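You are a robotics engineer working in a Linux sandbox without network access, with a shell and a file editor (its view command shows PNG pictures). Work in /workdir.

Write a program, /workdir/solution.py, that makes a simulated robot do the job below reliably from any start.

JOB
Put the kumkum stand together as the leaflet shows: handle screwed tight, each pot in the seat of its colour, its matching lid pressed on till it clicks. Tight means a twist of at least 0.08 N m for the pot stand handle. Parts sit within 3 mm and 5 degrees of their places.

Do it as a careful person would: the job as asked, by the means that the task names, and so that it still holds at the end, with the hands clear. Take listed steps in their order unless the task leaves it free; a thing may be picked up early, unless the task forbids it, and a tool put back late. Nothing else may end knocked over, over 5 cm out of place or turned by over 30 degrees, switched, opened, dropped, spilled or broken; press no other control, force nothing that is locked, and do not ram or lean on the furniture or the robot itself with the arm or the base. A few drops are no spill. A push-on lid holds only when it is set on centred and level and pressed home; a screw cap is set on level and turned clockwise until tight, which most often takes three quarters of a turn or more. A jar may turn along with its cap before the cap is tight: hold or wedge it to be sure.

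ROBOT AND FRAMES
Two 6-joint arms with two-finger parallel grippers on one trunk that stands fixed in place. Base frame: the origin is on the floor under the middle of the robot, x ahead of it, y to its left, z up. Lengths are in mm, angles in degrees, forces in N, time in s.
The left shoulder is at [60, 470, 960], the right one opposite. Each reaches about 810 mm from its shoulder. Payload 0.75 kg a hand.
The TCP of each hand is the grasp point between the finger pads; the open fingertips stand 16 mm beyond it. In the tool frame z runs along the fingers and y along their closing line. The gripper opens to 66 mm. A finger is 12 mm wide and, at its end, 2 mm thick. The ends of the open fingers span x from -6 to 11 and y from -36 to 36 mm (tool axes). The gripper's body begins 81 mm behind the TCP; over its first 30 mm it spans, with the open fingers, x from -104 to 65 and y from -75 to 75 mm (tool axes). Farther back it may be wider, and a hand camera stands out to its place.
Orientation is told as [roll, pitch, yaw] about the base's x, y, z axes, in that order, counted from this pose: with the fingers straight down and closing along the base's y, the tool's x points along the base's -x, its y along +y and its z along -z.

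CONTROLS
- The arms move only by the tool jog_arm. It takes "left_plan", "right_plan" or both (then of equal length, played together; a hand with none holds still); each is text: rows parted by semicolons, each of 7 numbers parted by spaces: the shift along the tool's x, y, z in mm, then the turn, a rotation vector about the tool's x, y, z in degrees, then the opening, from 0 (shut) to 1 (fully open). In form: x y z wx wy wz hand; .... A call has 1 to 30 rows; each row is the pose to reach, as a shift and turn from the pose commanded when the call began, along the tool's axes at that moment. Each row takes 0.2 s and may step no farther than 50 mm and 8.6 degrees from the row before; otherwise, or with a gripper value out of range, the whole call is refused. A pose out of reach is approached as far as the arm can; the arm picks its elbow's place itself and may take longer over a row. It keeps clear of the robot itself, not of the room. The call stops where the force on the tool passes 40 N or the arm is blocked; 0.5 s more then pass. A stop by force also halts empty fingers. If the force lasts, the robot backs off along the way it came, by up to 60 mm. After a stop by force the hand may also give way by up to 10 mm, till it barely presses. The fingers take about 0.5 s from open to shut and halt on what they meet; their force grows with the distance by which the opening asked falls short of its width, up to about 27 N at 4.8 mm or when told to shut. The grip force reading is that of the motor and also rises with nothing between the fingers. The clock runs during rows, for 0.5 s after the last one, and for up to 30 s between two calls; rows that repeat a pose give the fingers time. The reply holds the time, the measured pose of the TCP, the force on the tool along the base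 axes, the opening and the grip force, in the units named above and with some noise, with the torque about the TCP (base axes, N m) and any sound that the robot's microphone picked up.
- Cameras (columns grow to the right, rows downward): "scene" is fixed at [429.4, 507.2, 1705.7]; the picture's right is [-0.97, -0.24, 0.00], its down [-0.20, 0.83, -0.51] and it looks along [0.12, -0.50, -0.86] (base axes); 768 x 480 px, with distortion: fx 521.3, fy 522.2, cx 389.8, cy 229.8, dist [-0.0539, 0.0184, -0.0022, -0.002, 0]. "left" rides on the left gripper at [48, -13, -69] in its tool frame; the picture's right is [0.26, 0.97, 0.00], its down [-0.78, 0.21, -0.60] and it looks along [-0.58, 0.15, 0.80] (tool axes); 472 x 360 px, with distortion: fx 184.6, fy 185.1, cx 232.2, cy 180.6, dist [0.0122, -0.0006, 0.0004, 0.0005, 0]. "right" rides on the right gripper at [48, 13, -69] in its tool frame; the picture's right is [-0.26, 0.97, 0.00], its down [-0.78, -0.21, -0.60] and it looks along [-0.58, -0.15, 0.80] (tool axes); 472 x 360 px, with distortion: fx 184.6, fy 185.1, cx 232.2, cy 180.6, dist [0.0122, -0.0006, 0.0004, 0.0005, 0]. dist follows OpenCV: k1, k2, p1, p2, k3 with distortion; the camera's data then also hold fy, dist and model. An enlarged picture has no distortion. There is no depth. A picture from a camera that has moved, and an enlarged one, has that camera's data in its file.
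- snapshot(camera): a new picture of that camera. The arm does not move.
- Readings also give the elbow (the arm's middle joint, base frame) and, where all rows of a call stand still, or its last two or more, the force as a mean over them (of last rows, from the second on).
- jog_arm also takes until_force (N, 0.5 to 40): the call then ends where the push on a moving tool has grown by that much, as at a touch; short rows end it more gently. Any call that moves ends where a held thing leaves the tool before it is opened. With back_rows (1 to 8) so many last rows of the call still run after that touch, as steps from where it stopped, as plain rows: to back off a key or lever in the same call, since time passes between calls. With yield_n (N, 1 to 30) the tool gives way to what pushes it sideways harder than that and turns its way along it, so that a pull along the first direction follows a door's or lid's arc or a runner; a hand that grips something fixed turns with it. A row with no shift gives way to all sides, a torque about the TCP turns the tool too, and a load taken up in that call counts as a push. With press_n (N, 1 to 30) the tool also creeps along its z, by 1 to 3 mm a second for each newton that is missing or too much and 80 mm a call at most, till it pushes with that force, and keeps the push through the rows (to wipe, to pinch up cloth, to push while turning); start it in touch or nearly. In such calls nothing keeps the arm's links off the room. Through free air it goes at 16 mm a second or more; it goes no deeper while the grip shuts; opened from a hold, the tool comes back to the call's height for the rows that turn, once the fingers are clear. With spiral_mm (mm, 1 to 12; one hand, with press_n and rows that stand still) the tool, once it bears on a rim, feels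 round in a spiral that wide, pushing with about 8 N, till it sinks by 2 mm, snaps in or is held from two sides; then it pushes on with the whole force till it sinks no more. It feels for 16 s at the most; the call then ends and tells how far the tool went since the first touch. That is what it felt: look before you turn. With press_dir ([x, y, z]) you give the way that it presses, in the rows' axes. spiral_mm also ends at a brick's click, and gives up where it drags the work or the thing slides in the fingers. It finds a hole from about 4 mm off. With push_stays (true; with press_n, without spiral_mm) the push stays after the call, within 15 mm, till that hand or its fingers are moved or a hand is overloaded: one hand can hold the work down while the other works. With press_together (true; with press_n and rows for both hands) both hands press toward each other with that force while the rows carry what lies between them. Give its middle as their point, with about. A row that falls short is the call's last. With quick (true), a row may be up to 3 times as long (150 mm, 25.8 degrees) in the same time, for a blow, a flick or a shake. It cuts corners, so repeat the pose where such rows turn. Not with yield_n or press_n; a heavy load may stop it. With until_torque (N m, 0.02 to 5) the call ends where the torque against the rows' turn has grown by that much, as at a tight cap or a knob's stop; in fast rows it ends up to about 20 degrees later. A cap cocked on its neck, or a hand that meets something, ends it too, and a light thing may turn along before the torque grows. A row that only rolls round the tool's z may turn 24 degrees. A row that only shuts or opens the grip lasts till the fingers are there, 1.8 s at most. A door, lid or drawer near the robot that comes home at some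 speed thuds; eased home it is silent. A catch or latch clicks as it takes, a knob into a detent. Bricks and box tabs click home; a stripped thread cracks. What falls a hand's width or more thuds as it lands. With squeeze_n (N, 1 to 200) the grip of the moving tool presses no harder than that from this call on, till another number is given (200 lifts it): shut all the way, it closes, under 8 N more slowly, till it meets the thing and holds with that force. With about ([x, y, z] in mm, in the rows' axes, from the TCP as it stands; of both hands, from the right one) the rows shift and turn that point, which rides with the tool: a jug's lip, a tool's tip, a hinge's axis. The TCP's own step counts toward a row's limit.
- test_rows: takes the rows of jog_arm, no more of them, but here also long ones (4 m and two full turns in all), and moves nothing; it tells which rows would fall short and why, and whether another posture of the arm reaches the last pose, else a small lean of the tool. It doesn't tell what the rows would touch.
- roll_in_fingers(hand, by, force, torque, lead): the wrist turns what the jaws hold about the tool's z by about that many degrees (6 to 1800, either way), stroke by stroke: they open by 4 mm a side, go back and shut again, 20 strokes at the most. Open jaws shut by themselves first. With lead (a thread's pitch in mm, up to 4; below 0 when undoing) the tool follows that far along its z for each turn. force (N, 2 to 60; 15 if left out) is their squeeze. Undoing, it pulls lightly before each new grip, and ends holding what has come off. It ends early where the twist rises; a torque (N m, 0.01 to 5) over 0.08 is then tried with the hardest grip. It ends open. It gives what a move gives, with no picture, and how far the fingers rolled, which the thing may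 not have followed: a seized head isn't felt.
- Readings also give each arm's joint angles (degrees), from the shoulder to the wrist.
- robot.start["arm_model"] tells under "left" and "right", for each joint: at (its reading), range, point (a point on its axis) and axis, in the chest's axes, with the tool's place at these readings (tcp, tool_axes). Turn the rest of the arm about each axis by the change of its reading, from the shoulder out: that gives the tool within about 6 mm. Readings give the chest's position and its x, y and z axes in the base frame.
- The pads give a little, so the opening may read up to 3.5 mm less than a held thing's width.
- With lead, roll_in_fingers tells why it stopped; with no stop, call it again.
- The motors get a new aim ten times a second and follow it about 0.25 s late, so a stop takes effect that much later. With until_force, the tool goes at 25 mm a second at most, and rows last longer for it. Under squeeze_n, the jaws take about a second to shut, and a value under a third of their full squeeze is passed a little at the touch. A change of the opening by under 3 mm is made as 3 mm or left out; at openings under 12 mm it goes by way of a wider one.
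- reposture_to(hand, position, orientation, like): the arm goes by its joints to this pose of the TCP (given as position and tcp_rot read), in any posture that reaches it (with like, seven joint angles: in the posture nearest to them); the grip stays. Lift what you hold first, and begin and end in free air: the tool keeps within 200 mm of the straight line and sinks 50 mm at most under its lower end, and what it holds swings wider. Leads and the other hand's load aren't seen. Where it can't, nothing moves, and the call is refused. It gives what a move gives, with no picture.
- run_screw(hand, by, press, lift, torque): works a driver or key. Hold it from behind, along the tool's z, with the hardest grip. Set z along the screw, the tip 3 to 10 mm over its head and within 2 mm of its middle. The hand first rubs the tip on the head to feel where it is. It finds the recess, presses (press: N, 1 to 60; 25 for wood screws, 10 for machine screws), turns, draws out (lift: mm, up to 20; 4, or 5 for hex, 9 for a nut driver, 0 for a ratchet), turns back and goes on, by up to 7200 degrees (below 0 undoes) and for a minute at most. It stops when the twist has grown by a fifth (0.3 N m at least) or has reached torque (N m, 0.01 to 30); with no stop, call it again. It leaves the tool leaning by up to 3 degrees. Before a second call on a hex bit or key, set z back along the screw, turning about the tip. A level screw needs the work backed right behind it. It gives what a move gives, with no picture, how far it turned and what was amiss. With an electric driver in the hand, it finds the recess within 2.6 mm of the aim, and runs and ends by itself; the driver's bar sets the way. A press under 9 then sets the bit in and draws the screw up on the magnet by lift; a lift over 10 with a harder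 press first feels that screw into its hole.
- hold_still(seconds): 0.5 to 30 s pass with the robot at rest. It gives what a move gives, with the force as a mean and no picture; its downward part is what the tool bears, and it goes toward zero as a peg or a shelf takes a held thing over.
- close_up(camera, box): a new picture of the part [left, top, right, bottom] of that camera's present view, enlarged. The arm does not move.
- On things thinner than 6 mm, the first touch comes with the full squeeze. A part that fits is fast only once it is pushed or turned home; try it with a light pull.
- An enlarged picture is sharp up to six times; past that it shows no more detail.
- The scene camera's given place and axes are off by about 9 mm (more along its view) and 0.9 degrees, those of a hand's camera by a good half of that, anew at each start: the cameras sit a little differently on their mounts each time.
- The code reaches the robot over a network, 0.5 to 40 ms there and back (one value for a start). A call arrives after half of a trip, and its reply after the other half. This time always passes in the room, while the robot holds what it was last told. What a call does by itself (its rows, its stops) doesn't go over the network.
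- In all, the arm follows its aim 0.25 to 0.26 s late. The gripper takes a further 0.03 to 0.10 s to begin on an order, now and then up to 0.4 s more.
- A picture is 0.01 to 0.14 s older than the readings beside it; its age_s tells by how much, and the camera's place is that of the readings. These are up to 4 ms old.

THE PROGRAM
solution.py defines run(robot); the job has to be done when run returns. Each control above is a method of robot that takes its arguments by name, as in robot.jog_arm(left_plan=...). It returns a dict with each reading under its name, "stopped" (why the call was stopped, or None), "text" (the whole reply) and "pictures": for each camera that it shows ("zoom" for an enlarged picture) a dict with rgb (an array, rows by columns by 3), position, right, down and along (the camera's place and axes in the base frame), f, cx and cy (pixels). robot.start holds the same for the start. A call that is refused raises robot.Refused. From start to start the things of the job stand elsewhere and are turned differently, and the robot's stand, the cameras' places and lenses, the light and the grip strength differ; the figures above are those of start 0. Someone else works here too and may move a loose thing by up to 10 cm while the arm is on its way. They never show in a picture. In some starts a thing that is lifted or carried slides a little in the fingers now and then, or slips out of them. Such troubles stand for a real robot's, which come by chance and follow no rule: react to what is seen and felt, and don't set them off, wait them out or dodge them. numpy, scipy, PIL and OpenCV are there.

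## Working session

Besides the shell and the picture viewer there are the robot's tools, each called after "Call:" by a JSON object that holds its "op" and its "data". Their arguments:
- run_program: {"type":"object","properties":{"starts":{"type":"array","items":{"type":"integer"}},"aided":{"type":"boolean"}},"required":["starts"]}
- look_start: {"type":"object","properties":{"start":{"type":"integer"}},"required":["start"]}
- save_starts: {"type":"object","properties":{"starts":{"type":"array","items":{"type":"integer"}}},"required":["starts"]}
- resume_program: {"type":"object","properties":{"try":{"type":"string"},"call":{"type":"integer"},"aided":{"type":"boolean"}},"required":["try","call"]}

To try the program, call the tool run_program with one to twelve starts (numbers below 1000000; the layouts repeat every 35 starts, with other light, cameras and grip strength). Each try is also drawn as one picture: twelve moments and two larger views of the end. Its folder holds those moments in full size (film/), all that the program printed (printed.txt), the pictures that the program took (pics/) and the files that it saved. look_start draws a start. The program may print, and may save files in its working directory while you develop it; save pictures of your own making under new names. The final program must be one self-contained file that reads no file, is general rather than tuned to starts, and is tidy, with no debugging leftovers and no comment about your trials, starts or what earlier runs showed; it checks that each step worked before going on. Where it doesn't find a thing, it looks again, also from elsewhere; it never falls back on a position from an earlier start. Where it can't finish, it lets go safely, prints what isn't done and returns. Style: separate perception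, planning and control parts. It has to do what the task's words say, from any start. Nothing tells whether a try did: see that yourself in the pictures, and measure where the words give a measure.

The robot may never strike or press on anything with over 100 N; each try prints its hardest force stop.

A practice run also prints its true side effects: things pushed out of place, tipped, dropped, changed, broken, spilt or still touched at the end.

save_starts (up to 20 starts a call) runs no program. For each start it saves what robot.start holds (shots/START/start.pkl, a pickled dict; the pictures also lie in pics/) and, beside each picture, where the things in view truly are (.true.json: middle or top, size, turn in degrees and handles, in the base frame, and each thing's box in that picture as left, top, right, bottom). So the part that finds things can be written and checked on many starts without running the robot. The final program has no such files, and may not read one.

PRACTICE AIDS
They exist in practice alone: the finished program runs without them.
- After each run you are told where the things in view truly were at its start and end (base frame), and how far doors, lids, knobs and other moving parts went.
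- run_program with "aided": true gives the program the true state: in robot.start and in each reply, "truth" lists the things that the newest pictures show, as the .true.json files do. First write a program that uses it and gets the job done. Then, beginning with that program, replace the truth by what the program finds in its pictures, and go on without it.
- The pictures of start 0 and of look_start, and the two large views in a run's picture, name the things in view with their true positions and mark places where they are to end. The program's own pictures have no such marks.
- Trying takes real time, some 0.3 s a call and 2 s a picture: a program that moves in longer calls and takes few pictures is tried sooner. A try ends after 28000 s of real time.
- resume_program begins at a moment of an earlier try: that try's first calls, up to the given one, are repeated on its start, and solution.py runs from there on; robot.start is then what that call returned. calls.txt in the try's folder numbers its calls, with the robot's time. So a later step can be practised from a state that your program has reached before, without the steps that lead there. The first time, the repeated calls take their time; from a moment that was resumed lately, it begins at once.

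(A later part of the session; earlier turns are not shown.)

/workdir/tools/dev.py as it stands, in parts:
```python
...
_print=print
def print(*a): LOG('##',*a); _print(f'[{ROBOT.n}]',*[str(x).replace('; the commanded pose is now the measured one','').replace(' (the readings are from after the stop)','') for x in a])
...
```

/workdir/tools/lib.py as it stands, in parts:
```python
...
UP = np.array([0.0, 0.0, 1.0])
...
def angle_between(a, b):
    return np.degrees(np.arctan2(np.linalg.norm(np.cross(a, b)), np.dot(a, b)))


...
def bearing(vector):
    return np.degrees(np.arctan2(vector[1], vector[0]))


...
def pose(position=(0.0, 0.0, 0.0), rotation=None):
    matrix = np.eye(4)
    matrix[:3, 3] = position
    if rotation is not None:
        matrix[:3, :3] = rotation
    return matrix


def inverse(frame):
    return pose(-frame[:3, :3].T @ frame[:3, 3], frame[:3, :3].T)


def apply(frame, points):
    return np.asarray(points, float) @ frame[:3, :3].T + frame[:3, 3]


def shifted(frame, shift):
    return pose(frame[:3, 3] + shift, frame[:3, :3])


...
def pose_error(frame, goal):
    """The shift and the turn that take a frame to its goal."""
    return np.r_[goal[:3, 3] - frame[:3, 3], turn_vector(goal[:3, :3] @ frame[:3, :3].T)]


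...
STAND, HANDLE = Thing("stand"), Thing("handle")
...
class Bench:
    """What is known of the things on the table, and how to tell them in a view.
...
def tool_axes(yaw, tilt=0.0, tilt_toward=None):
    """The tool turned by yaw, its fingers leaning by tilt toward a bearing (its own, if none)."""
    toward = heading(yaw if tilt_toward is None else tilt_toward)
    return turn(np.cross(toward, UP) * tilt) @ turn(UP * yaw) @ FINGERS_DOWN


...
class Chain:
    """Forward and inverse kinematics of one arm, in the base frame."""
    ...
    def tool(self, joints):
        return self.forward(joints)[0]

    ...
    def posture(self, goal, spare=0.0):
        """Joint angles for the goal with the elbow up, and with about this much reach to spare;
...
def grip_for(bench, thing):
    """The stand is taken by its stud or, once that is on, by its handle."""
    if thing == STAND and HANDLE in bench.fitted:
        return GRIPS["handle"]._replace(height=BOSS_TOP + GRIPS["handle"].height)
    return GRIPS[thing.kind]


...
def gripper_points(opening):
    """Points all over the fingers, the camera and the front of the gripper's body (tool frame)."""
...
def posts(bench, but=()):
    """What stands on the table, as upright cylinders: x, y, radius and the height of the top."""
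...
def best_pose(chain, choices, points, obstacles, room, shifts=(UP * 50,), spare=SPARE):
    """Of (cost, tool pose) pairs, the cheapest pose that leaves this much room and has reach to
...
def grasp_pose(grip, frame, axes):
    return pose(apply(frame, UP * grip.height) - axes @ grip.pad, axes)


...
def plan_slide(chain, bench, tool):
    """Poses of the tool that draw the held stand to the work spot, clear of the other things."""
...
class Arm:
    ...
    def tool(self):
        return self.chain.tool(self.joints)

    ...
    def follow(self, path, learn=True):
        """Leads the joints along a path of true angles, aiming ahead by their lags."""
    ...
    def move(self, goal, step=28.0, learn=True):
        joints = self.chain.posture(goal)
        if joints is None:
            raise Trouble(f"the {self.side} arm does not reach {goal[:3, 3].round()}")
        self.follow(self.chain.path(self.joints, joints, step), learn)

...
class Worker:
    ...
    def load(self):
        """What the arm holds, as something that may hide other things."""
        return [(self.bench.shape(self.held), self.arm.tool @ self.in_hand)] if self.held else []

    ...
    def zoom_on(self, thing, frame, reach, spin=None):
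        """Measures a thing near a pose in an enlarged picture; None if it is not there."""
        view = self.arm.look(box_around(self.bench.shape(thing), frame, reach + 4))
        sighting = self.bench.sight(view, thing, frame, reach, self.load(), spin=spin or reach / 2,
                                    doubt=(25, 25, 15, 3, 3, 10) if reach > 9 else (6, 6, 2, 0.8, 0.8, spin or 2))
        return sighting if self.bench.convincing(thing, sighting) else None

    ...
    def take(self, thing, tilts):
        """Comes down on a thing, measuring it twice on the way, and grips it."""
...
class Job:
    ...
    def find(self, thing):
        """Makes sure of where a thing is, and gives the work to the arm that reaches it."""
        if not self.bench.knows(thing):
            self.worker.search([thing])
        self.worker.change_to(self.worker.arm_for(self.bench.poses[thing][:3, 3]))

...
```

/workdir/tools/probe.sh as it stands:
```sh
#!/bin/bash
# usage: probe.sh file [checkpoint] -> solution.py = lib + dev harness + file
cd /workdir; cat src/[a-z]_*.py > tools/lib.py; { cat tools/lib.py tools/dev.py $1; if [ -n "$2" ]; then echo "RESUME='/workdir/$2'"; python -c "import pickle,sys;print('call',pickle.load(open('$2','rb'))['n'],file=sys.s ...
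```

```bash
cd /workdir && cat src/e_planning.py; cat tools/dev.py
```

```text
# ----------------------------------------------------------------------------------------
# Planning: where to look from, how to grasp, and ways that touch nothing
# ----------------------------------------------------------------------------------------

FULL_OPENING = 66.0
SPARE = 16.0
WORK_SPOT = np.array([305.0, 10.0, TABLE_Z])

# How a thing is taken: the height on it that the pads meet, that point in the tool's frame,
# the thing's width there, and the opening with which the fingers come and go.
Grip = namedtuple("Grip", "height pad width opening")
GRIPS = {"stand": Grip(24.5, (2.5, 0, 11.5), 7.8, 28.0), "handle": Grip(64.7, (0, 0, 4), 25.0, 50.0),
         "pot": Grip(19.0, (2.0, 0, 9), 46.6, FULL_OPENING), "lid": Grip(27.0, (2.5, 0, 11), 14.0, 36.0)}


def grip_for(bench, thing):
    """The stand is taken by its stud or, once that is on, by its handle."""
    if thing == STAND and HANDLE in bench.fitted:
        return GRIPS["handle"]._replace(height=BOSS_TOP + GRIPS["handle"].height)
    return GRIPS[thing.kind]


@functools.cache
def gripper_points(opening):
    """Points all over the fingers, the camera and the front of the gripper's body (tool frame)."""
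    points = []
    for z in np.linspace(16, -81, 10):
        back, front, thick = (np.interp(z, [-81, -44, -14, 16], edge)
                              for edge in ([-30, -24, -13, -2.4], [27, 27, 14, 7.4], [36, 28, 15, 2]))
        half = opening / 2 + np.array([0, thick / 2, thick])
        points.append(grid(np.linspace(back, front, 4), np.r_[half, -half], [z]))
    points.append(grid(np.linspace(31, 65, 3), np.linspace(-30, 30, 5), [-62]))
    points.append(grid(np.linspace(-104, 65, 12), np.linspace(-75, 75, 11), [-81]))
    return np.vstack(points)


def load_points(thing, in_hand):
    """Points around the underside of a held part (tool frame)."""
    return apply(in_hand, [heading(angle) * part_shape(thing).radius for angle in range(0, 360, 20)])


def posts(bench, but=()):
    """What stands on the table, as upright cylinders: x, y, radius and the height of the top."""
    frames = {**bench.poses, **{part: bench.place(part) for part in bench.fitted}}
    rows = [(0, 0, 0, 0)]
    for thing, frame in frames.items():
        if thing not in but:
            shape = stand_shape() if thing == STAND else part_shape(thing)
            height = SEAT_TOP if thing == STAND else shape.height
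            rows.append((frame[0, 3], frame[1, 3], shape.radius, frame[2, 3] + height))
    return np.array(rows)


def clearance(tool, points, obstacles):
    points = apply(tool, points)[:, None]
    beside = np.linalg.norm(points[..., :2] - obstacles[:, :2], axis=2) - obstacles[:, 2]
    return np.maximum(beside, points[..., 2] - obstacles[:, 3]).min()


def strain(joints):
    """How awkward a posture is: the arm stretched out, or the wrist straight or twisted."""
    return max(55 - joints[2], 0) * 0.3 + max(30 - joints[4], 0) * 0.3 + abs(joints[3]) * 0.03 + abs(joints[5]) * 0.01


def best_pose(chain, choices, points, obstacles, room, shifts=(UP * 50,), spare=SPARE):
    """Of (cost, tool pose) pairs, the cheapest pose that leaves this much room and has reach to
    spare, also when shifted."""
    best, lowest = None, np.inf
    for cost, tool in sorted(choices, key=lambda choice: choice[0]):
        free = clearance(tool, points, obstacles) if cost < lowest else 0.0
        cost += max(18 - free, 0)
        joints = chain.posture(tool, spare) if free > room and cost < lowest else None
        if joints is not None and cost + strain(joints) < lowest:
            if all(chain.posture(shifted(tool, shift), spare) is not None for shift in shifts):
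                best, lowest = tool, cost + strain(joints)
    return best


def grasp_pose(grip, frame, axes):
    return pose(apply(frame, UP * grip.height) - axes @ grip.pad, axes)


def plan_grasp(chain, bench, thing, tilts):
    """The tool's pose for taking a thing, as upright as may be; None if it is out of reach."""
    frame, grip = bench.poses[thing], grip_for(bench, thing)
    azimuth = bearing(frame[:3, 3] - chain.shoulder)
    choices = [(0.6 * tilt + 0.05 * abs(swing), grasp_pose(grip, frame, tool_axes(azimuth + swing, tilt)))
               for tilt in tilts for swing in range(-60, 61, 15)]
    points = gripper_points(grip.opening)
    if thing == STAND:
        return best_pose(chain, choices, points, posts(bench, [STAND, HANDLE]), 5.0, (UP * 50, WORK_SPOT - frame[:3, 3]))
    return best_pose(chain, choices, points, posts(bench, [thing]), 5.0)


def plan_placing(chain, bench, thing, in_hand, target, view=None):
    """The tool's pose that sets a held thing on the target, turned as suits the arm; or None.
    With a view (in the tool's frame), poses that show more of the stand are preferred."""
    tools = [target @ pose(rotation=turn(UP * angle)) @ inverse(in_hand) for angle in range(0, 360, 10)]
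    costs = np.zeros(len(tools))
    if view:
        for i, tool in enumerate(tools):
            stand = inverse(shifted(tool, UP * 15)) @ bench.poses[STAND]
            points, _ = seen_outline(view, bench.shape(STAND), stand, 8.0, [(part_shape(thing), in_hand)])
            costs[i] = max(100 - view.shows(view.project(apply(stand, points))).sum(), 0) * 0.2
    points = gripper_points(GRIPS[thing.kind].opening)
    obstacles = posts(bench, [STAND, thing, Thing("pot", thing.colour)])
    for room, spare in ((8.0, SPARE), (4.0, SPARE / 3))[:2 if view else 1]:
        tool = best_pose(chain, zip(costs, tools), points, obstacles, room, spare=spare)
        if tool is not None:
            return tool
    return None


def placeable_tilts(chain, bench, part):
    """The leans of the tool with which a part can be held when it is put in its place."""
    def placeable(tilt):
        in_hand = inverse(grasp_pose(GRIPS[part.kind], np.eye(4), tool_axes(0, tilt)))
        return plan_placing(chain, bench, part, in_hand, bench.place(part)) is not None

    return [tilt for tilt in range(12, 42, 4) if placeable(tilt)]


def aligned(tool, in_hand, target):
    """The tool's pose, turned as little as may be, that puts a held round thing on the target."""
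    held = tool @ in_hand
    return shifted(turned_about(tool, held[:3, 3], turn_between(held[:3, 2], target[:3, 2])), target[:3, 3] - held[:3, 3])


def vantage(chain, mount, point, distance, swing=0.0):
    """A pose from which the hand's camera sees the point aslant, clear of the fingers; or None."""
    for tilt, far in itertools.product((22, 14, 30, 6, 40), (distance, 1.3 * distance)):
        axes = tool_axes(bearing(point - chain.shoulder) + swing, tilt)
        tool = pose(point - axes @ (unit(np.array([-0.4, 0, 1])) * far + mount[:3, 3]), axes)
        if abs(apply(tool, -UP * WRIST_TO_TOOL)[1]) < 430 and chain.posture(tool, SPARE) is not None:
            return tool
    return None


def lookouts(hints):
    """Points of the table to look at, with the swing of the look: the hints, then all over."""
    sweep = [(510, 220), (510, -240), (510, -10), (330, -150), (330, 150), (600, 330), (600, -350)]
    return [(np.r_[point[:2], TRAY_Z], swing) for swings in ((0, 35), (-35, 60))
            for points in (hints, sweep) for swing in swings for point in points]


def free_spot(bench, near):
    """A bare place on the robot's side of the table, close to a point."""
    obstacles = posts(bench)
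    spots = grid([270, 310], np.r_[-400:401:20], [TABLE_Z])
    gaps = (np.linalg.norm(spots[:, None, :2] - obstacles[:, :2], axis=2) - obstacles[:, 2]).min(axis=1)
    gaps = np.minimum(gaps, np.linalg.norm(spots - WORK_SPOT, axis=1) - stand_shape().radius)
    return spots[np.argmin(np.linalg.norm(spots - near, axis=1) + 20 * np.maximum(85 - gaps, 0))]


def askew(stand):
    """How far the stand is turned from having one seat point away from the robot."""
    return wrap(bearing(stand[:3, 0]), 120)


def plan_slide(chain, bench, tool):
    """Poses of the tool that draw the held stand to the work spot, clear of the other things."""
    first = np.r_[bench.poses[STAND][:2, 3], TABLE_Z]
    others = posts(bench, [STAND, *bench.fitted])[:, :2]

    def cost(way):
        total = 0.0
        for a, b in zip(way, way[1:]):
            gaps = np.linalg.norm(np.linspace(a, b, 20)[:, None, :2] - others, axis=2).min(axis=1)
            total += np.linalg.norm(b - a) * (1 + np.mean(np.maximum(175 - gaps, 0) ** 2) / 100)
        return total

    ways = [[first, WORK_SPOT]] + [[first, WORK_SPOT + [45, y, 0], WORK_SPOT] for y in range(-120, 121, 15)]
    for way in sorted(ways, key=cost):
        tools = [shifted(tool, point - first) for point in way[1:]]
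        if all(chain.posture(each) is not None for each in tools):
            break
    return tools


def plan_route(chain, joints, goal, points, obstacles, around, floor):
    """Postures that lead up, across and down to the goal, as low over the floor as leaves room
    all the way. The way may swing round a point. None if there is no such way."""
    start = chain.tool(joints)
    lowest = floor + max(tool[2, 3] - apply(tool, points)[:, 2].min() for tool in (start, goal))
    turnings = [around + heading(angle) * radius for angle in range(0, 360, 30) for radius in (80, 125)]
    for height in lowest + np.array([0, 15, 36, 60, 85, 110, 150]):
        up, over = (chain.raised(tool, max(height - tool[2, 3], 0)) for tool in (start, goal))
        ends = [joints if up[2, 3] < start[2, 3] + 1 else chain.posture(up), chain.posture(over)]
        if any(end is None for end in ends):
            continue
        vias = [pose(np.r_[point[:2], over[2, 3]], over[:3, :3]) for point in turnings if on_table(point)]
        stops = shortest_way(chain, ends, [tool for tool in vias if clearance(tool, points, obstacles) > 16],
                             room_test(chain, (up, over), points, obstacles))
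        if stops:
            return stops
    return None


def room_test(chain, ends, points, obstacles):
    """A test of whether the move between two postures is nowhere much tighter than the ends."""
    ends = [(tool[:3, 3], max(clearance(tool, points, obstacles), 6.0) - 1) for tool in ends]

    def has_room(start, end):
        return all(clearance(tool, points, obstacles)
                   >= min([16.0] + [room + 0.1 * np.linalg.norm(point - tool[:3, 3]) for point, room in ends])
                   for _, tool in chain.glide(start, end, 22.0))

    return has_room


def shortest_way(chain, ends, vias, has_room):
    """Postures from one end to the other, by way of as few of these poses as need be; or None."""
    if has_room(*ends):
        return ends
    stops = ends + [joints for joints in map(chain.posture, vias) if joints is not None]
    places = [chain.tool(joints)[:3, 3] for joints in stops]
    queue, reached = [(0.0, 0.0, (0,))], set()
    while queue:
        _, length, way = heapq.heappop(queue)
        if way[-1] in reached or (len(way) > 1 and not has_room(stops[way[-2]], stops[way[-1]])):
            continue
        if way[-1] == 1:
            return [stops[i] for i in way]
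        reached.add(way[-1])
        for i in set(range(len(stops))) - reached:
            farther = length + np.linalg.norm(places[i] - places[way[-1]]) + 40
            heapq.heappush(queue, (farther + np.linalg.norm(places[1] - places[i]), farther, way + (i,)))
    return None

# ---- development harness
import pickle, base64, time, traceback
np.set_printoptions(suppress=True,precision=1,linewidth=200)
class Counting:
    def __init__(s,r): s.r=r; s.n=0; s.start=r.start
    def __getattr__(s,k):
        f=getattr(s.r,k)
        if k=='Refused': return f
        def g(**kw):
            s.n+=1; d=f(**kw); s.last=d
            if 'pictures' in d and 'zoom' in d['pictures']: s.pic=d['pictures']['zoom']
            for l in d['text'].split('\n'):
                if any(w in l.lower() for w in('sound','heard','click','thud','crack')): LOG(f'!! {l}')
            if d.get('stopped'): LOG('!! stopped',d['stopped'])
            return d
        return g
ROBOT=None; DETAIL=open('detail.txt','w'); VIEWS=[]; OVER=[]
def LOG(*a): _print(f'[{ROBOT.n}]',*a,file=DETAIL,flush=True)
def overlay(view,items,text=''):
    im=view.rgb[:,:,::-1].copy(); im[view.clear==0]=im[view.clear==0]//2+[60,0,0]
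    for k,(shape,frame) in enumerate(items):
        P,_=seen_outline(view,shape,frame,2.)
        for u in view.project(apply(frame,P)):
            if np.abs(u).max()<5000: cv2.circle(im,(int(u[0]*8),int(u[1]*8)),6,(255,0,255),-1,cv2.LINE_AA,3)
    im=np.ascontiguousarray(im[::-1,::-1]); cv2.putText(im,text,(3,16),0,.55,(255,255,255),2); return im
_measure=measure
def measure(view,shape,frame,prior,doubt,others=(),**kw):
    m=_measure(view,shape,frame,prior,doubt,others,**kw); k=len(OVER); OVER.append(0)
    what=('stand' if not shape.is_round else f'{shape.solids[-1].colour} r{shape.radius:.0f}')
    LOG(f'm{k}',what,f's{m.support:.2f} p{m.paint:.2f} l{m.length:.0f}','at',m.frame[:3,3],'d',pose_error(prior,m.frame))
    cv2.imwrite(f'm{k:03d}.jpg',overlay(view,[(shape,m.frame)],f'm{k} [{ROBOT.n}] {m.support:.2f} {m.paint:.2f}'),[1,80]); return m
_look=Arm.look
def look(s,points=None):
    v=_look(s,points); w=JOB.worker
    VIEWS.append(dict(n=ROBOT.n,side=s.side,pic=ROBOT.pic,tool=s.tool,mount=s.mount,width=s.width,poses={tuple(k):f for k,f in w.bench.poses.items()},fitted=[tuple(f) for f in w.bench.fitted],held=w.held and tuple(w.held),in_hand=w.in_hand)); return v
Arm.look=look
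def trace(cls,name,show=None):
    f=getattr(cls,name)
    def g(s,*a,**k):
        d=' '.join(x.side if isinstance(x,Arm) else name_of(x) if isinstance(x,Thing) else str([name_of(t)[4:] for t in x]) if isinstance(x,list) and x and isinstance(x[0],Thing) else str(x) if isinstance(x,np.ndarray) and x.size==3 else '' for x in a).strip()
        if not show: LOG('>',name,d)
        r=f(s,*a,**k)
        if show: LOG(' ',name,show(s,r,*a))
        return r
    setattr(cls,name,g)
trace(Arm,'settle',lambda s,r,g,*a:pose_error(s.tool,g)); trace(Arm,'lower',lambda s,r,g,b:f'beyond {b:.1f} rest {r:.1f} err {pose_error(s.tool,g)}'); trace(Arm,'grip',lambda s,r,*a:f"{s.width} {s.reply[s.side+'_grasp_force']}")
trace(Arm,'twist',lambda s,r,*a:f'{r:.3f} {a} wrist {s.wrist:.0f}'); trace(Arm,'press',lambda s,r,f,*a:f"{f} {s.tool[:3,3]} {r.get(s.side+'_mean force')}")
trace(Job,'grip_handle',lambda s,r:f'{r} wrist {s.worker.arm.wrist:.0f}')
trace(Worker,'record',lambda s,r,t,g:f'{name_of(t)} {merit(g):.2f} {s.bench.poses[t][:3,3]} {bearing(s.bench.poses[t][:3,0]):.0f} off {s.arm.offsets}')
for n in 'park survey search take pick_up let_go set_down offer free_hand'.split(): trace(Worker,n)
for n in 'bring_stand confirm set_handle tighten screw_handle seat_pot press_lid'.split(): trace(Job,n)
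_route=plan_route
def plan_route(chain,*a):
    t=time.process_time(); r=_route(chain,*a); LOG('  route',r and [chain.tool(q)[:3,3].round().astype(int).tolist() for q in r],f'{time.process_time()-t:.1f}s'); return r
_grasp=plan_grasp
def plan_grasp(chain,*a):
    r=_grasp(chain,*a); LOG('  grasp',r is not None and (r[:3,3],round(angle_between(r[:3,2],-UP)),chain.posture(r))); return r
_print=print
def print(*a): LOG('##',*a); _print(f'[{ROBOT.n}]',*[str(x).replace('; the commanded pose is now the measured one','').replace(' (the readings are from after the stop)','') for x in a])
def checkpoint(name,step):
    w=JOB.worker; T=lambda d:{tuple(k):f for k,f in d.items()}
    st=dict(tight=JOB.tight,n=ROBOT.n,step=step,start=ROBOT.start,arms=[{k:v for k,v in a.__dict__.items() if k not in('robot','chain')} for a in w.arms],arm=w.arms.index(w.arm),seen=w.stand_seen_by and w.arms.index(w.stand_seen_by),poses=T(w.bench.poses),merits=T(w.bench.merits),fitted=[tuple(f) for f in w.bench.fitted],held=w.held and tuple(w.held),in_hand=w.in_hand)
    pickle.dump(st,open(f'ck_{name}.pkl','wb')); LOG('checkpoint',name)
_steps=Job.steps; FIRST=0; LAST=99
def steps_(s):
    def wrap_(k,f):
        def g():
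            COUNT[k]=COUNT.get(k,0)+1; checkpoint(f'{k}_{COUNT[k]}',k); f()
        return g
    return [(n,wrap_(k,f)) for k,(n,f) in enumerate(_steps(s))][FIRST:LAST]
COUNT={}; Job.steps=steps_
def make_job(robot):
    global ROBOT,JOB,FIRST
    ROBOT=Counting(robot)
    if RESUME:
        st=pickle.load(open(RESUME,'rb')); ROBOT.start=st['start']; ROBOT.n=st['n']; FIRST=st['step']
    JOB=j=Job(ROBOT); w=j.worker
    if RESUME:
        for a,d in zip(w.arms,st['arms']): a.__dict__.update(d)
        j.tight=st.get('tight',False); T=lambda d:{Thing(*k):f for k,f in d.items()}
        w.arm=w.arms[st['arm']]; w.stand_seen_by=None if st['seen'] is None else w.arms[st['seen']]
        w.bench.poses=T(st['poses']); w.bench.merits=T(st['merits']); w.bench.fitted=tuple(Thing(*f) for f in st['fitted']); w.held=st['held'] and Thing(*st['held']); w.in_hand=st['in_hand']
    return j
def probe(j): j.run()
def run(robot):
    t=time.time()
    try: probe(make_job(robot))
    except Exception: print(traceback.format_exc()[-450:])
    pickle.dump(VIEWS,open('views.pkl','wb')); print('real',round(time.time()-t))
```

Call:
{"op": "resume_program", "data": {"try": "030_start2", "call": 32}}

```text
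start 2: the program ran to its end; ended at 94 s after 19 calls; force stops 0; side effects: none; picture: runs/033_start2/film.png
truly, at the start (base frame, mm): three-seat pot stand middle [529.0, -3.0, 754.0], turned -102.0 degrees; red powder pot middle [477.0, 244.0, 762.0], turned -89.0 degrees; yellow powder pot middle [554.0, 246.0, 762.0], turned -89.0 degrees; green powder pot middle [478.0, 154.0, 762.0], turned -89.0 degrees; pot stand handle middle [553.0, -278.0, 791.0], turned -104.0 degrees; red pot lid middle [477.0, -259.0, 763.0], turned -104.0 degrees; yellow pot lid middle [500.0, -172.0, 763.0], turned -104.0 degrees; green pot lid middle [575.0, -191.0, 763.0], turned -104.0 degrees; pot lid tray middle [525.0, -225.0, 748.0], turned -104.0 degrees; powder pot tray middle [515.0, 200.0, 746.0], turned -89.0 degrees
truly, at the end (base frame, mm): three-seat pot stand middle [451.0, -32.0, 754.0], turned -122.0 degrees; red powder pot middle [477.0, 244.0, 762.0], turned -89.0 degrees; yellow powder pot middle [554.0, 246.0, 762.0], turned -89.0 degrees; green powder pot middle [478.0, 154.0, 762.0], turned -89.0 degrees; pot stand handle middle [553.0, -278.0, 791.0], turned -104.0 degrees; red pot lid middle [477.0, -259.0, 763.0], turned -104.0 degrees; yellow pot lid middle [500.0, -172.0, 763.0], turned -104.0 degrees; green pot lid middle [575.0, -191.0, 763.0], turned -104.0 degrees; pot lid tray middle [525.0, -225.0, 748.0], turned -104.0 degrees; powder pot tray middle [515.0, 200.0, 746.0], turned -89.0 degrees; kumkum stand leaflet middle [760.0, -17.0, 873.0], turned -92.0 degrees
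right [11.4 -0.  31.4] [[-0.0, -1.6, -1.5, -0.1, -0.4, -0.2], [0.1, -0.0, -0.8, 0.0, -0.2, -0.1]]
[514. -11. 778.] [ 5.8 -3.6 -0.2] 7.2 (array([ 4.3, -0.2, 13.6]), array([ 0.4, -0.1, 57. ]), -16)
[478. -27. 776.] [10.3 -8.3 -1.7] 7.2 (array([-2.2, -0.1, 13.3]), array([-0. , -0.6, 57. ]), -30)
STOP
[417. -27. 779.] [-1.8  4.3  1.5] 0.0 None
[51] real 41
```

```bash
cd /workdir && ls runs/030_start2/*.pkl | head -20; cat > tools/p7.py <<'EOF'
def probe(j):
    w=j.worker; b=w.bench; j.find(STAND); a=w.arm
    w.take(STAND,range(16,50,4)); T=a.tool; _print(a.side,w.in_hand[:3,3],angle_between(T[:3,2],-UP),T[:3,3])
    def show(goal):
        s=w.zoom_on(STAND,a.tool@w.in_hand,10,40)
        _print(a.tool[:3,3].round(),pose_error(goal,a.tool)[:3],a.width,a.reply[a.side+'_ft_force'],s and (apply(inverse(a.tool)@s.frame,UP*24.5),round(s.frame[2,3]),s.frame[:2,2]*57,round(bearing(s.frame[:3,0]))))
        if s: w.in_hand=inverse(a.tool)@s.frame
    show(T)
    G=shifted(T,UP*14); a.move(G,step=6.); show(G)
    goal=plan_slide(a.chain,b,G)[0]
    path=a.chain.path(a.joints,a.chain.posture(goal),14.)
    for k in range(0,len(path),5):
        try: a.follow(path[k:k+5])
        except Trouble as e: _print('STOP')
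        show(a.chain.tool(path[k:k+5][-1]))
        if a.reply['stopped']: break
EOF
tools/probe.sh tools/p7.py runs/030_start2/ck_1_1.pkl
```

```text
runs/030_start2/ck_0_1.pkl
runs/030_start2/ck_1_1.pkl
runs/030_start2/ck_1_2.pkl
runs/030_start2/ck_1_3.pkl
runs/030_start2/ck_2_1.pkl
runs/030_start2/ck_3_1.pkl
runs/030_start2/ck_4_1.pkl
runs/030_start2/ck_5_1.pkl
runs/030_start2/ck_6_1.pkl
runs/030_start2/ck_7_1.pkl
runs/030_start2/ck_8_1.pkl
runs/030_start2/ck_9_1.pkl
runs/030_start2/views.pklcall 32
```

Call:
{"op": "resume_program", "data": {"try": "030_start2", "call": 32}}

```text
start 2: the program ran to its end; ended at 117 s after 25 calls; force stops 0; side effects: pot stand is still touched; picture: runs/034_start2/film.png
truly, at the start (base frame, mm): three-seat pot stand middle [529.0, -3.0, 754.0], turned -102.0 degrees; red powder pot middle [477.0, 244.0, 762.0], turned -89.0 degrees; yellow powder pot middle [554.0, 246.0, 762.0], turned -89.0 degrees; green powder pot middle [478.0, 154.0, 762.0], turned -89.0 degrees; pot stand handle middle [553.0, -278.0, 791.0], turned -104.0 degrees; red pot lid middle [477.0, -259.0, 763.0], turned -104.0 degrees; yellow pot lid middle [500.0, -172.0, 763.0], turned -104.0 degrees; green pot lid middle [575.0, -191.0, 763.0], turned -104.0 degrees; pot lid tray middle [525.0, -225.0, 748.0], turned -104.0 degrees; powder pot tray middle [515.0, 200.0, 746.0], turned -89.0 degrees
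truly, at the end (base frame, mm): three-seat pot stand middle [356.0, -51.0, 770.0], turned -107.0 degrees; red powder pot middle [477.0, 244.0, 762.0], turned -89.0 degrees; yellow powder pot middle [554.0, 246.0, 762.0], turned -89.0 degrees; green powder pot middle [478.0, 154.0, 762.0], turned -89.0 degrees; pot stand handle middle [553.0, -278.0, 791.0], turned -104.0 degrees; red pot lid middle [477.0, -259.0, 763.0], turned -104.0 degrees; yellow pot lid middle [500.0, -172.0, 763.0], turned -104.0 degrees; green pot lid middle [575.0, -191.0, 763.0], turned -104.0 degrees; pot lid tray middle [525.0, -225.0, 748.0], turned -104.0 degrees; powder pot tray middle [515.0, 200.0, 746.0], turned -89.0 degrees; kumkum stand leaflet middle [760.0, -17.0, 873.0], turned -92.0 degrees
right [11.4  0.  32.8] 24.035938673836156 [524.   -4.5 776.4]
[524.  -4. 776.] [0.3 0.9 0. ] 7.2 [7.0, 5.4, 0.1] (array([ 3.7, -0.2, 11.6]), 740, array([0.3, 0. ]), -15)
[521.  -8. 777.] [ -3.3  -3.2 -13.9] 7.2 [11.5, 12.1, -4.6] (array([ 3.6, -0.2, 11.4]), 740, array([-0.2, -0.2]), -15)
[501. -18. 776.] [ 5.2 -4.2 -2.3] 7.2 [11.3, 10.3, -2.9] (array([ 2.5, -0.1, 11.5]), 740, array([-0.2, -0.2]), -17)
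[436. -26. 779.] [-4.5  2.4 -4. ] 7.2 [5.9, 8.1, -10.6] (array([ 1.7, -0.2, 11.7]), 743, array([-0.1, -0.3]), -19)
[382. -41. 790.] [-0.7  1.7  2.2] 7.2 [5.5, 7.9, -10.0] (array([ 1.6, -0.1, 11.7]), 754, array([-0.7, -1.4]), -20)
[350. -49. 792.] [0.8 2.  2. ] 7.2 [4.2, 6.3, -10.3] (array([ 1.6, -0.1, 11.7]), 756, array([-1.1, -1.8]), -20)
[350. -51. 792.] [1.2 1.1 1.9] 7.2 [4.9, 6.2, -10.5] (array([ 1.6, -0.1, 11.7]), 756, array([-1.2, -1.8]), -20)
[57] real 85
```

```bash
cd /workdir && cat > tools/t_reach.py <<'EOF'
import pickle,sys
exec(open('/workdir/tools/lib.py').read())
st=pickle.load(open('/workdir/runs/030_start2/ck_1_1.pkl','rb'))['start']
for side in('left','right'):
    ch=Chain(st,side); b=Bench(); b.fitted=(HANDLE,)
    for y in(-100,-50,10,70,110):
        ok=[]
        for x in range(200,520,15):
            b.poses={STAND:pose([x,y,740])}
            g=grip_for(b,STAND)
            t=best_pose(ch,[(0,grasp_pose(g,b.poses[STAND],tool_axes(bearing(b.poses[STAND][:3,3]-ch.shoulder),0)))],gripper_points(50),posts(b,[STAND,HANDLE]),5.0)
            if t is not None: ok.append(x)
        print(side,y,ok[:1],ok[-1:])
EOF
python tools/t_reach.py; sed -n '/^class Bench/,$p' src/c_vision.py; cat src/d_kinematics.py | sed -n 1,110p
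```

```text
left -100 [] []
left -50 [200] [275]
left 10 [200] [380]
left 70 [200] [455]
left 110 [200] [485]
right -100 [200] [485]
right -50 [200] [440]
right 10 [200] [350]
right 70 [200] [230]
right 110 [] []
class Bench:
    """What is known of the things on the table, and how to tell them in a view.

    Each loose thing has the pose at which it was last seen, and the merit of that sighting;
    a thing without a merit is no longer known to be there."""

    LEAST = {"stand": (0.45, 0.15), "handle": (0.5, 0.0), "pot": (0.45, 0.15), "lid": (0.55, 0.3)}
    SURE = {"stand": 0.85, "handle": 0.77, "pot": 0.9, "lid": 1.05}
    OUTLINE = {"stand": 800, "handle": 180, "pot": 260, "lid": 160}

    def __init__(self):
        self.poses, self.merits = {}, {}
        self.fitted = ()

    def shape(self, thing):
        return stand_shape(self.fitted) if thing == STAND else part_shape(thing)

    def place(self, part):
        return self.poses[STAND] @ pose(place_of(*part))

    def knows(self, thing):
        return thing in self.merits

    def is_sure(self, thing):
        return self.merits.get(thing, 0.0) >= self.SURE[thing.kind]

    def doubt(self, thing):
        self.merits.pop(thing, None)

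    def remove(self, thing):
        self.poses.pop(thing, None)
        self.doubt(thing)

    def enter(self, thing, frame, score=None):
        """Notes where a thing is, and drops what was less surely seen in the same place."""
        self.poses[thing], self.merits[thing] = frame, score or self.SURE[thing.kind]
        for rival in self.rivals(thing, frame):
            if rival != STAND and not (thing == STAND and self.is_sure(rival)):
                self.remove(rival)

    def rivals(self, thing, frame):
        return [other for other in self.merits if other != thing and level_distance(frame[:3, 3], self.poses[other][:3, 3])
                < 0.7 * (self.shape(thing).radius + self.shape(other).radius)]

    def others(self, thing, frame):
        """The things that may hide this one."""
        rivals = set(self.rivals(thing, frame)) - {STAND}
        return [(self.shape(other), self.poses[other]) for other in self.merits if other != thing and other not in rivals]

    def convincing(self, thing, sighting):
        support, paint = self.LEAST[thing.kind]
        return sighting.support > support and sighting.paint > paint and sighting.length > 70

    def plausible(self, thing, sighting):
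        """Whether a new sighting is on the table, shows most of the thing, and is not better
        explained by another thing."""
        point = sighting.frame[:3, 3]
        claims = [self.SURE[thing.kind] if rival == STAND else self.merits[rival]
                  for rival in self.rivals(thing, sighting.frame) if thing != STAND]
        return (on_table(point, 30) and abs(point[2] - TRAY_Z) < 40 and sighting.length > self.OUTLINE[thing.kind]
                and merit(sighting) > max(claims, default=0.0))

    def sight(self, view, thing, guess, reach, held=(), depth=0.06, spin=6.0, doubt=(25, 25, 15, 3, 3, 10)):
        """The best match of a thing near a guess."""
        shape, others = self.shape(thing), self.others(thing, guess) + list(held)
        near = search_near(view, shape, guess, reach, others, spin=spin * (thing == STAND), depth=depth)
        return measure(view, shape, near, guess, doubt, others)

    def candidates(self, view, thing, around, reach, held=()):
        """Poses within reach of a point at which a wide view may show the thing, best first."""
        if thing == STAND:
            guesses = stand_guesses(view, self.fitted, np.r_[around[:2], TABLE_Z], reach, 2)
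        else:
            guesses = [pose(point) for point in scan(view, self.shape(thing), np.r_[around[:2], TRAY_Z], reach, 4)]
        support, paint = self.LEAST[thing.kind]
        sightings = sorted((self.sight(view, thing, guess, 8, held, 0.08) for guess in guesses), key=merit, reverse=True)
        return [each.frame for each in sightings
                if each.support > 0.7 * support and each.paint > paint and self.plausible(thing, each)][:2]

    def sight_in_place(self, view, part):
        """A part that should be in its place on the stand; None if it is not seen there."""
        shape, place = part_shape(part), self.place(part)
        others = [(stand_shape(tuple(other for other in self.fitted if other != part)), self.poses[STAND])]
        guesses = [place, search_near(view, shape, place, 8, others)]
        best = max((measure(view, shape, guess, place, [3, 3, 3, 4, 4, 4], others) for guess in guesses), key=merit)
        return best if self.convincing(part, best) else None


# ----------------------------------------------------------------------------------------
# Planning: the arm's kinematics
# ----------------------------------------------------------------------------------------

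FINGERS_DOWN = np.diag([-1.0, 1.0, -1.0])
MOVING_JOINTS = [0, 1, 3, 4, 5, 6]
WRIST_TO_TOOL = 200.0


def tool_axes(yaw, tilt=0.0, tilt_toward=None):
    """The tool turned by yaw, its fingers leaning by tilt toward a bearing (its own, if none)."""
    toward = heading(yaw if tilt_toward is None else tilt_toward)
    return turn(np.cross(toward, UP) * tilt) @ turn(UP * yaw) @ FINGERS_DOWN


def read_tool(reply, side):
    axes = Rotation.from_euler("xyz", reply[side + "_tcp_rot"], degrees=True).as_matrix()
    return pose(reply[side + "_position"], axes @ FINGERS_DOWN)


class Chain:
    """Forward and inverse kinematics of one arm, in the base frame."""

    def __init__(self, start, side):
        model = start["arm_model"][side]
        chest = pose(start["chest position"], np.array(start["chest axes"]).T)
        self.home = np.array(model["at"])[MOVING_JOINTS]
        self.limits = np.array(model["range"])[MOVING_JOINTS]
        self.points = apply(chest, np.array(model["point"])[MOVING_JOINTS])
        self.axes = np.array([unit(chest[:3, :3] @ model["axis"][i]) for i in MOVING_JOINTS])
        axes = Rotation.from_matrix(np.array(model["tool_axes"]).T).as_matrix()
        self.home_tool = chest @ pose(model["tcp"], axes)
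        self.shoulder = self.points[1]
        self.waist_sign = np.sign(self.axes[0] @ UP)
        self.roll_sign = np.sign(self.axes[5] @ self.home_tool[:3, 2])

    def forward(self, joints):
        """The tool's pose, and its motion (mm, degrees) for one degree of each joint."""
        frame, points, axes = np.eye(4), np.zeros((6, 3)), np.zeros((6, 3))
        turns = turn(self.axes * (joints - self.home)[:, None])
        for i in range(6):
            points[i], axes[i] = apply(frame, self.points[i]), frame[:3, :3] @ self.axes[i]
            frame = frame @ pose(self.points[i] - turns[i] @ self.points[i], turns[i])
        tool = frame @ self.home_tool
        return tool, np.vstack([np.radians(np.cross(axes, tool[:3, 3] - points)).T, axes.T])

    def tool(self, joints):
        return self.forward(joints)[0]

    def solve(self, goal, joints):
        """Joint angles for the goal, near the given ones; None if there are none."""
        joints = np.array(joints, float)
        weights = np.array([1, 1, 1, 4, 4, 4.0])
        for _ in range(60):
            tool, jacobian = self.forward(joints)
            error = pose_error(tool, goal) * weights
            if np.linalg.norm(error) < 0.01:
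                return joints
            jacobian = jacobian * weights[:, None]
            step = np.linalg.solve(jacobian.T @ jacobian + 0.02 * np.eye(6), jacobian.T @ error)
            joints += step * min(1.0, 20.0 / np.abs(step).max())
        return None

    def posture(self, goal, spare=0.0):
        """Joint angles for the goal with the elbow up, and with about this much reach to spare;
        None if there are none."""
        wrist = apply(goal, -UP * WRIST_TO_TOOL) - self.shoulder
        if not 230 + spare < np.linalg.norm(wrist) < 595 - spare:
            return None
        roll = wrap(bearing(wrist) - bearing(goal[:3, 1]) + 90)
        joints = self.solve(goal, [self.waist_sign * bearing(wrist), 25, 75, 0, 70, self.roll_sign * roll])
        if joints is None:
            return None
        joints[5] = wrap(joints[5])
        room = min((joints - self.limits[:, 0]).min(), (self.limits[:, 1] - joints).min())
        return joints if room > 3 + spare / 5 and abs(joints[3]) < 80 and joints[4] > 10 + spare / 2 else None

    def raised(self, tool, height):
        """The tool lifted by this much, and leaning back toward the shoulder if it has to."""
        tool = shifted(tool, UP * height)
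        axis = np.cross(unit((tool[:3, 3] - self.shoulder) * [1, 1, 0]), UP)
        leaning = (turned_about(tool, tool[:3, 3], turn(axis * lean)) for lean in (0, 4, 8, 14, 20, -8))
        return next((each for each in leaning if self.posture(each) is not None), tool)

    def glide(self, start, end, step):
        """The tool's poses between two postures, for a gently begun and ended move that keeps
        height and lean steady."""
        first, last = self.tool(start), self.tool(end)
        spin = self.waist_sign * (end[0] - start[0]) - self.roll_sign * (end[5] - start[5])
        spin += wrap(bearing(last[:3, 1]) - bearing(first[:3, 1]) - spin)
        rest = turn_vector(first[:3, :3].T @ turn(-UP * spin) @ last[:3, :3])
        wrists = [apply(tool, -UP * WRIST_TO_TOOL) for tool in (first, last)]
        length = max(np.linalg.norm(last[:3, 3] - first[:3, 3]), np.linalg.norm(wrists[1] - wrists[0])) / step
        count = int(np.ceil(1.5 * max(length, (abs(spin) + np.linalg.norm(rest)) / 7.5))) + 1
        for share in np.arange(1, count) / count:
            share = share ** 2 * (3 - 2 * share)
            axes = turn(UP * spin * share) @ first[:3, :3] @ turn(rest * share)
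            position = wrists[0] + (wrists[1] - wrists[0]) * share + axes[:, 2] * WRIST_TO_TOOL
            position[2] = first[2, 3] + (last[2, 3] - first[2, 3]) * share
            yield share, pose(position, axes)

    def path(self, start, end, step):
        """Joint angles along the glide between two postures."""
        path = [start]
        for share, tool in self.glide(start, end, step):
            joints = self.solve(tool, path[-1])
            path.append(start + (end - start) * share if joints is None else joints)
        return path[1:] + [end]
```

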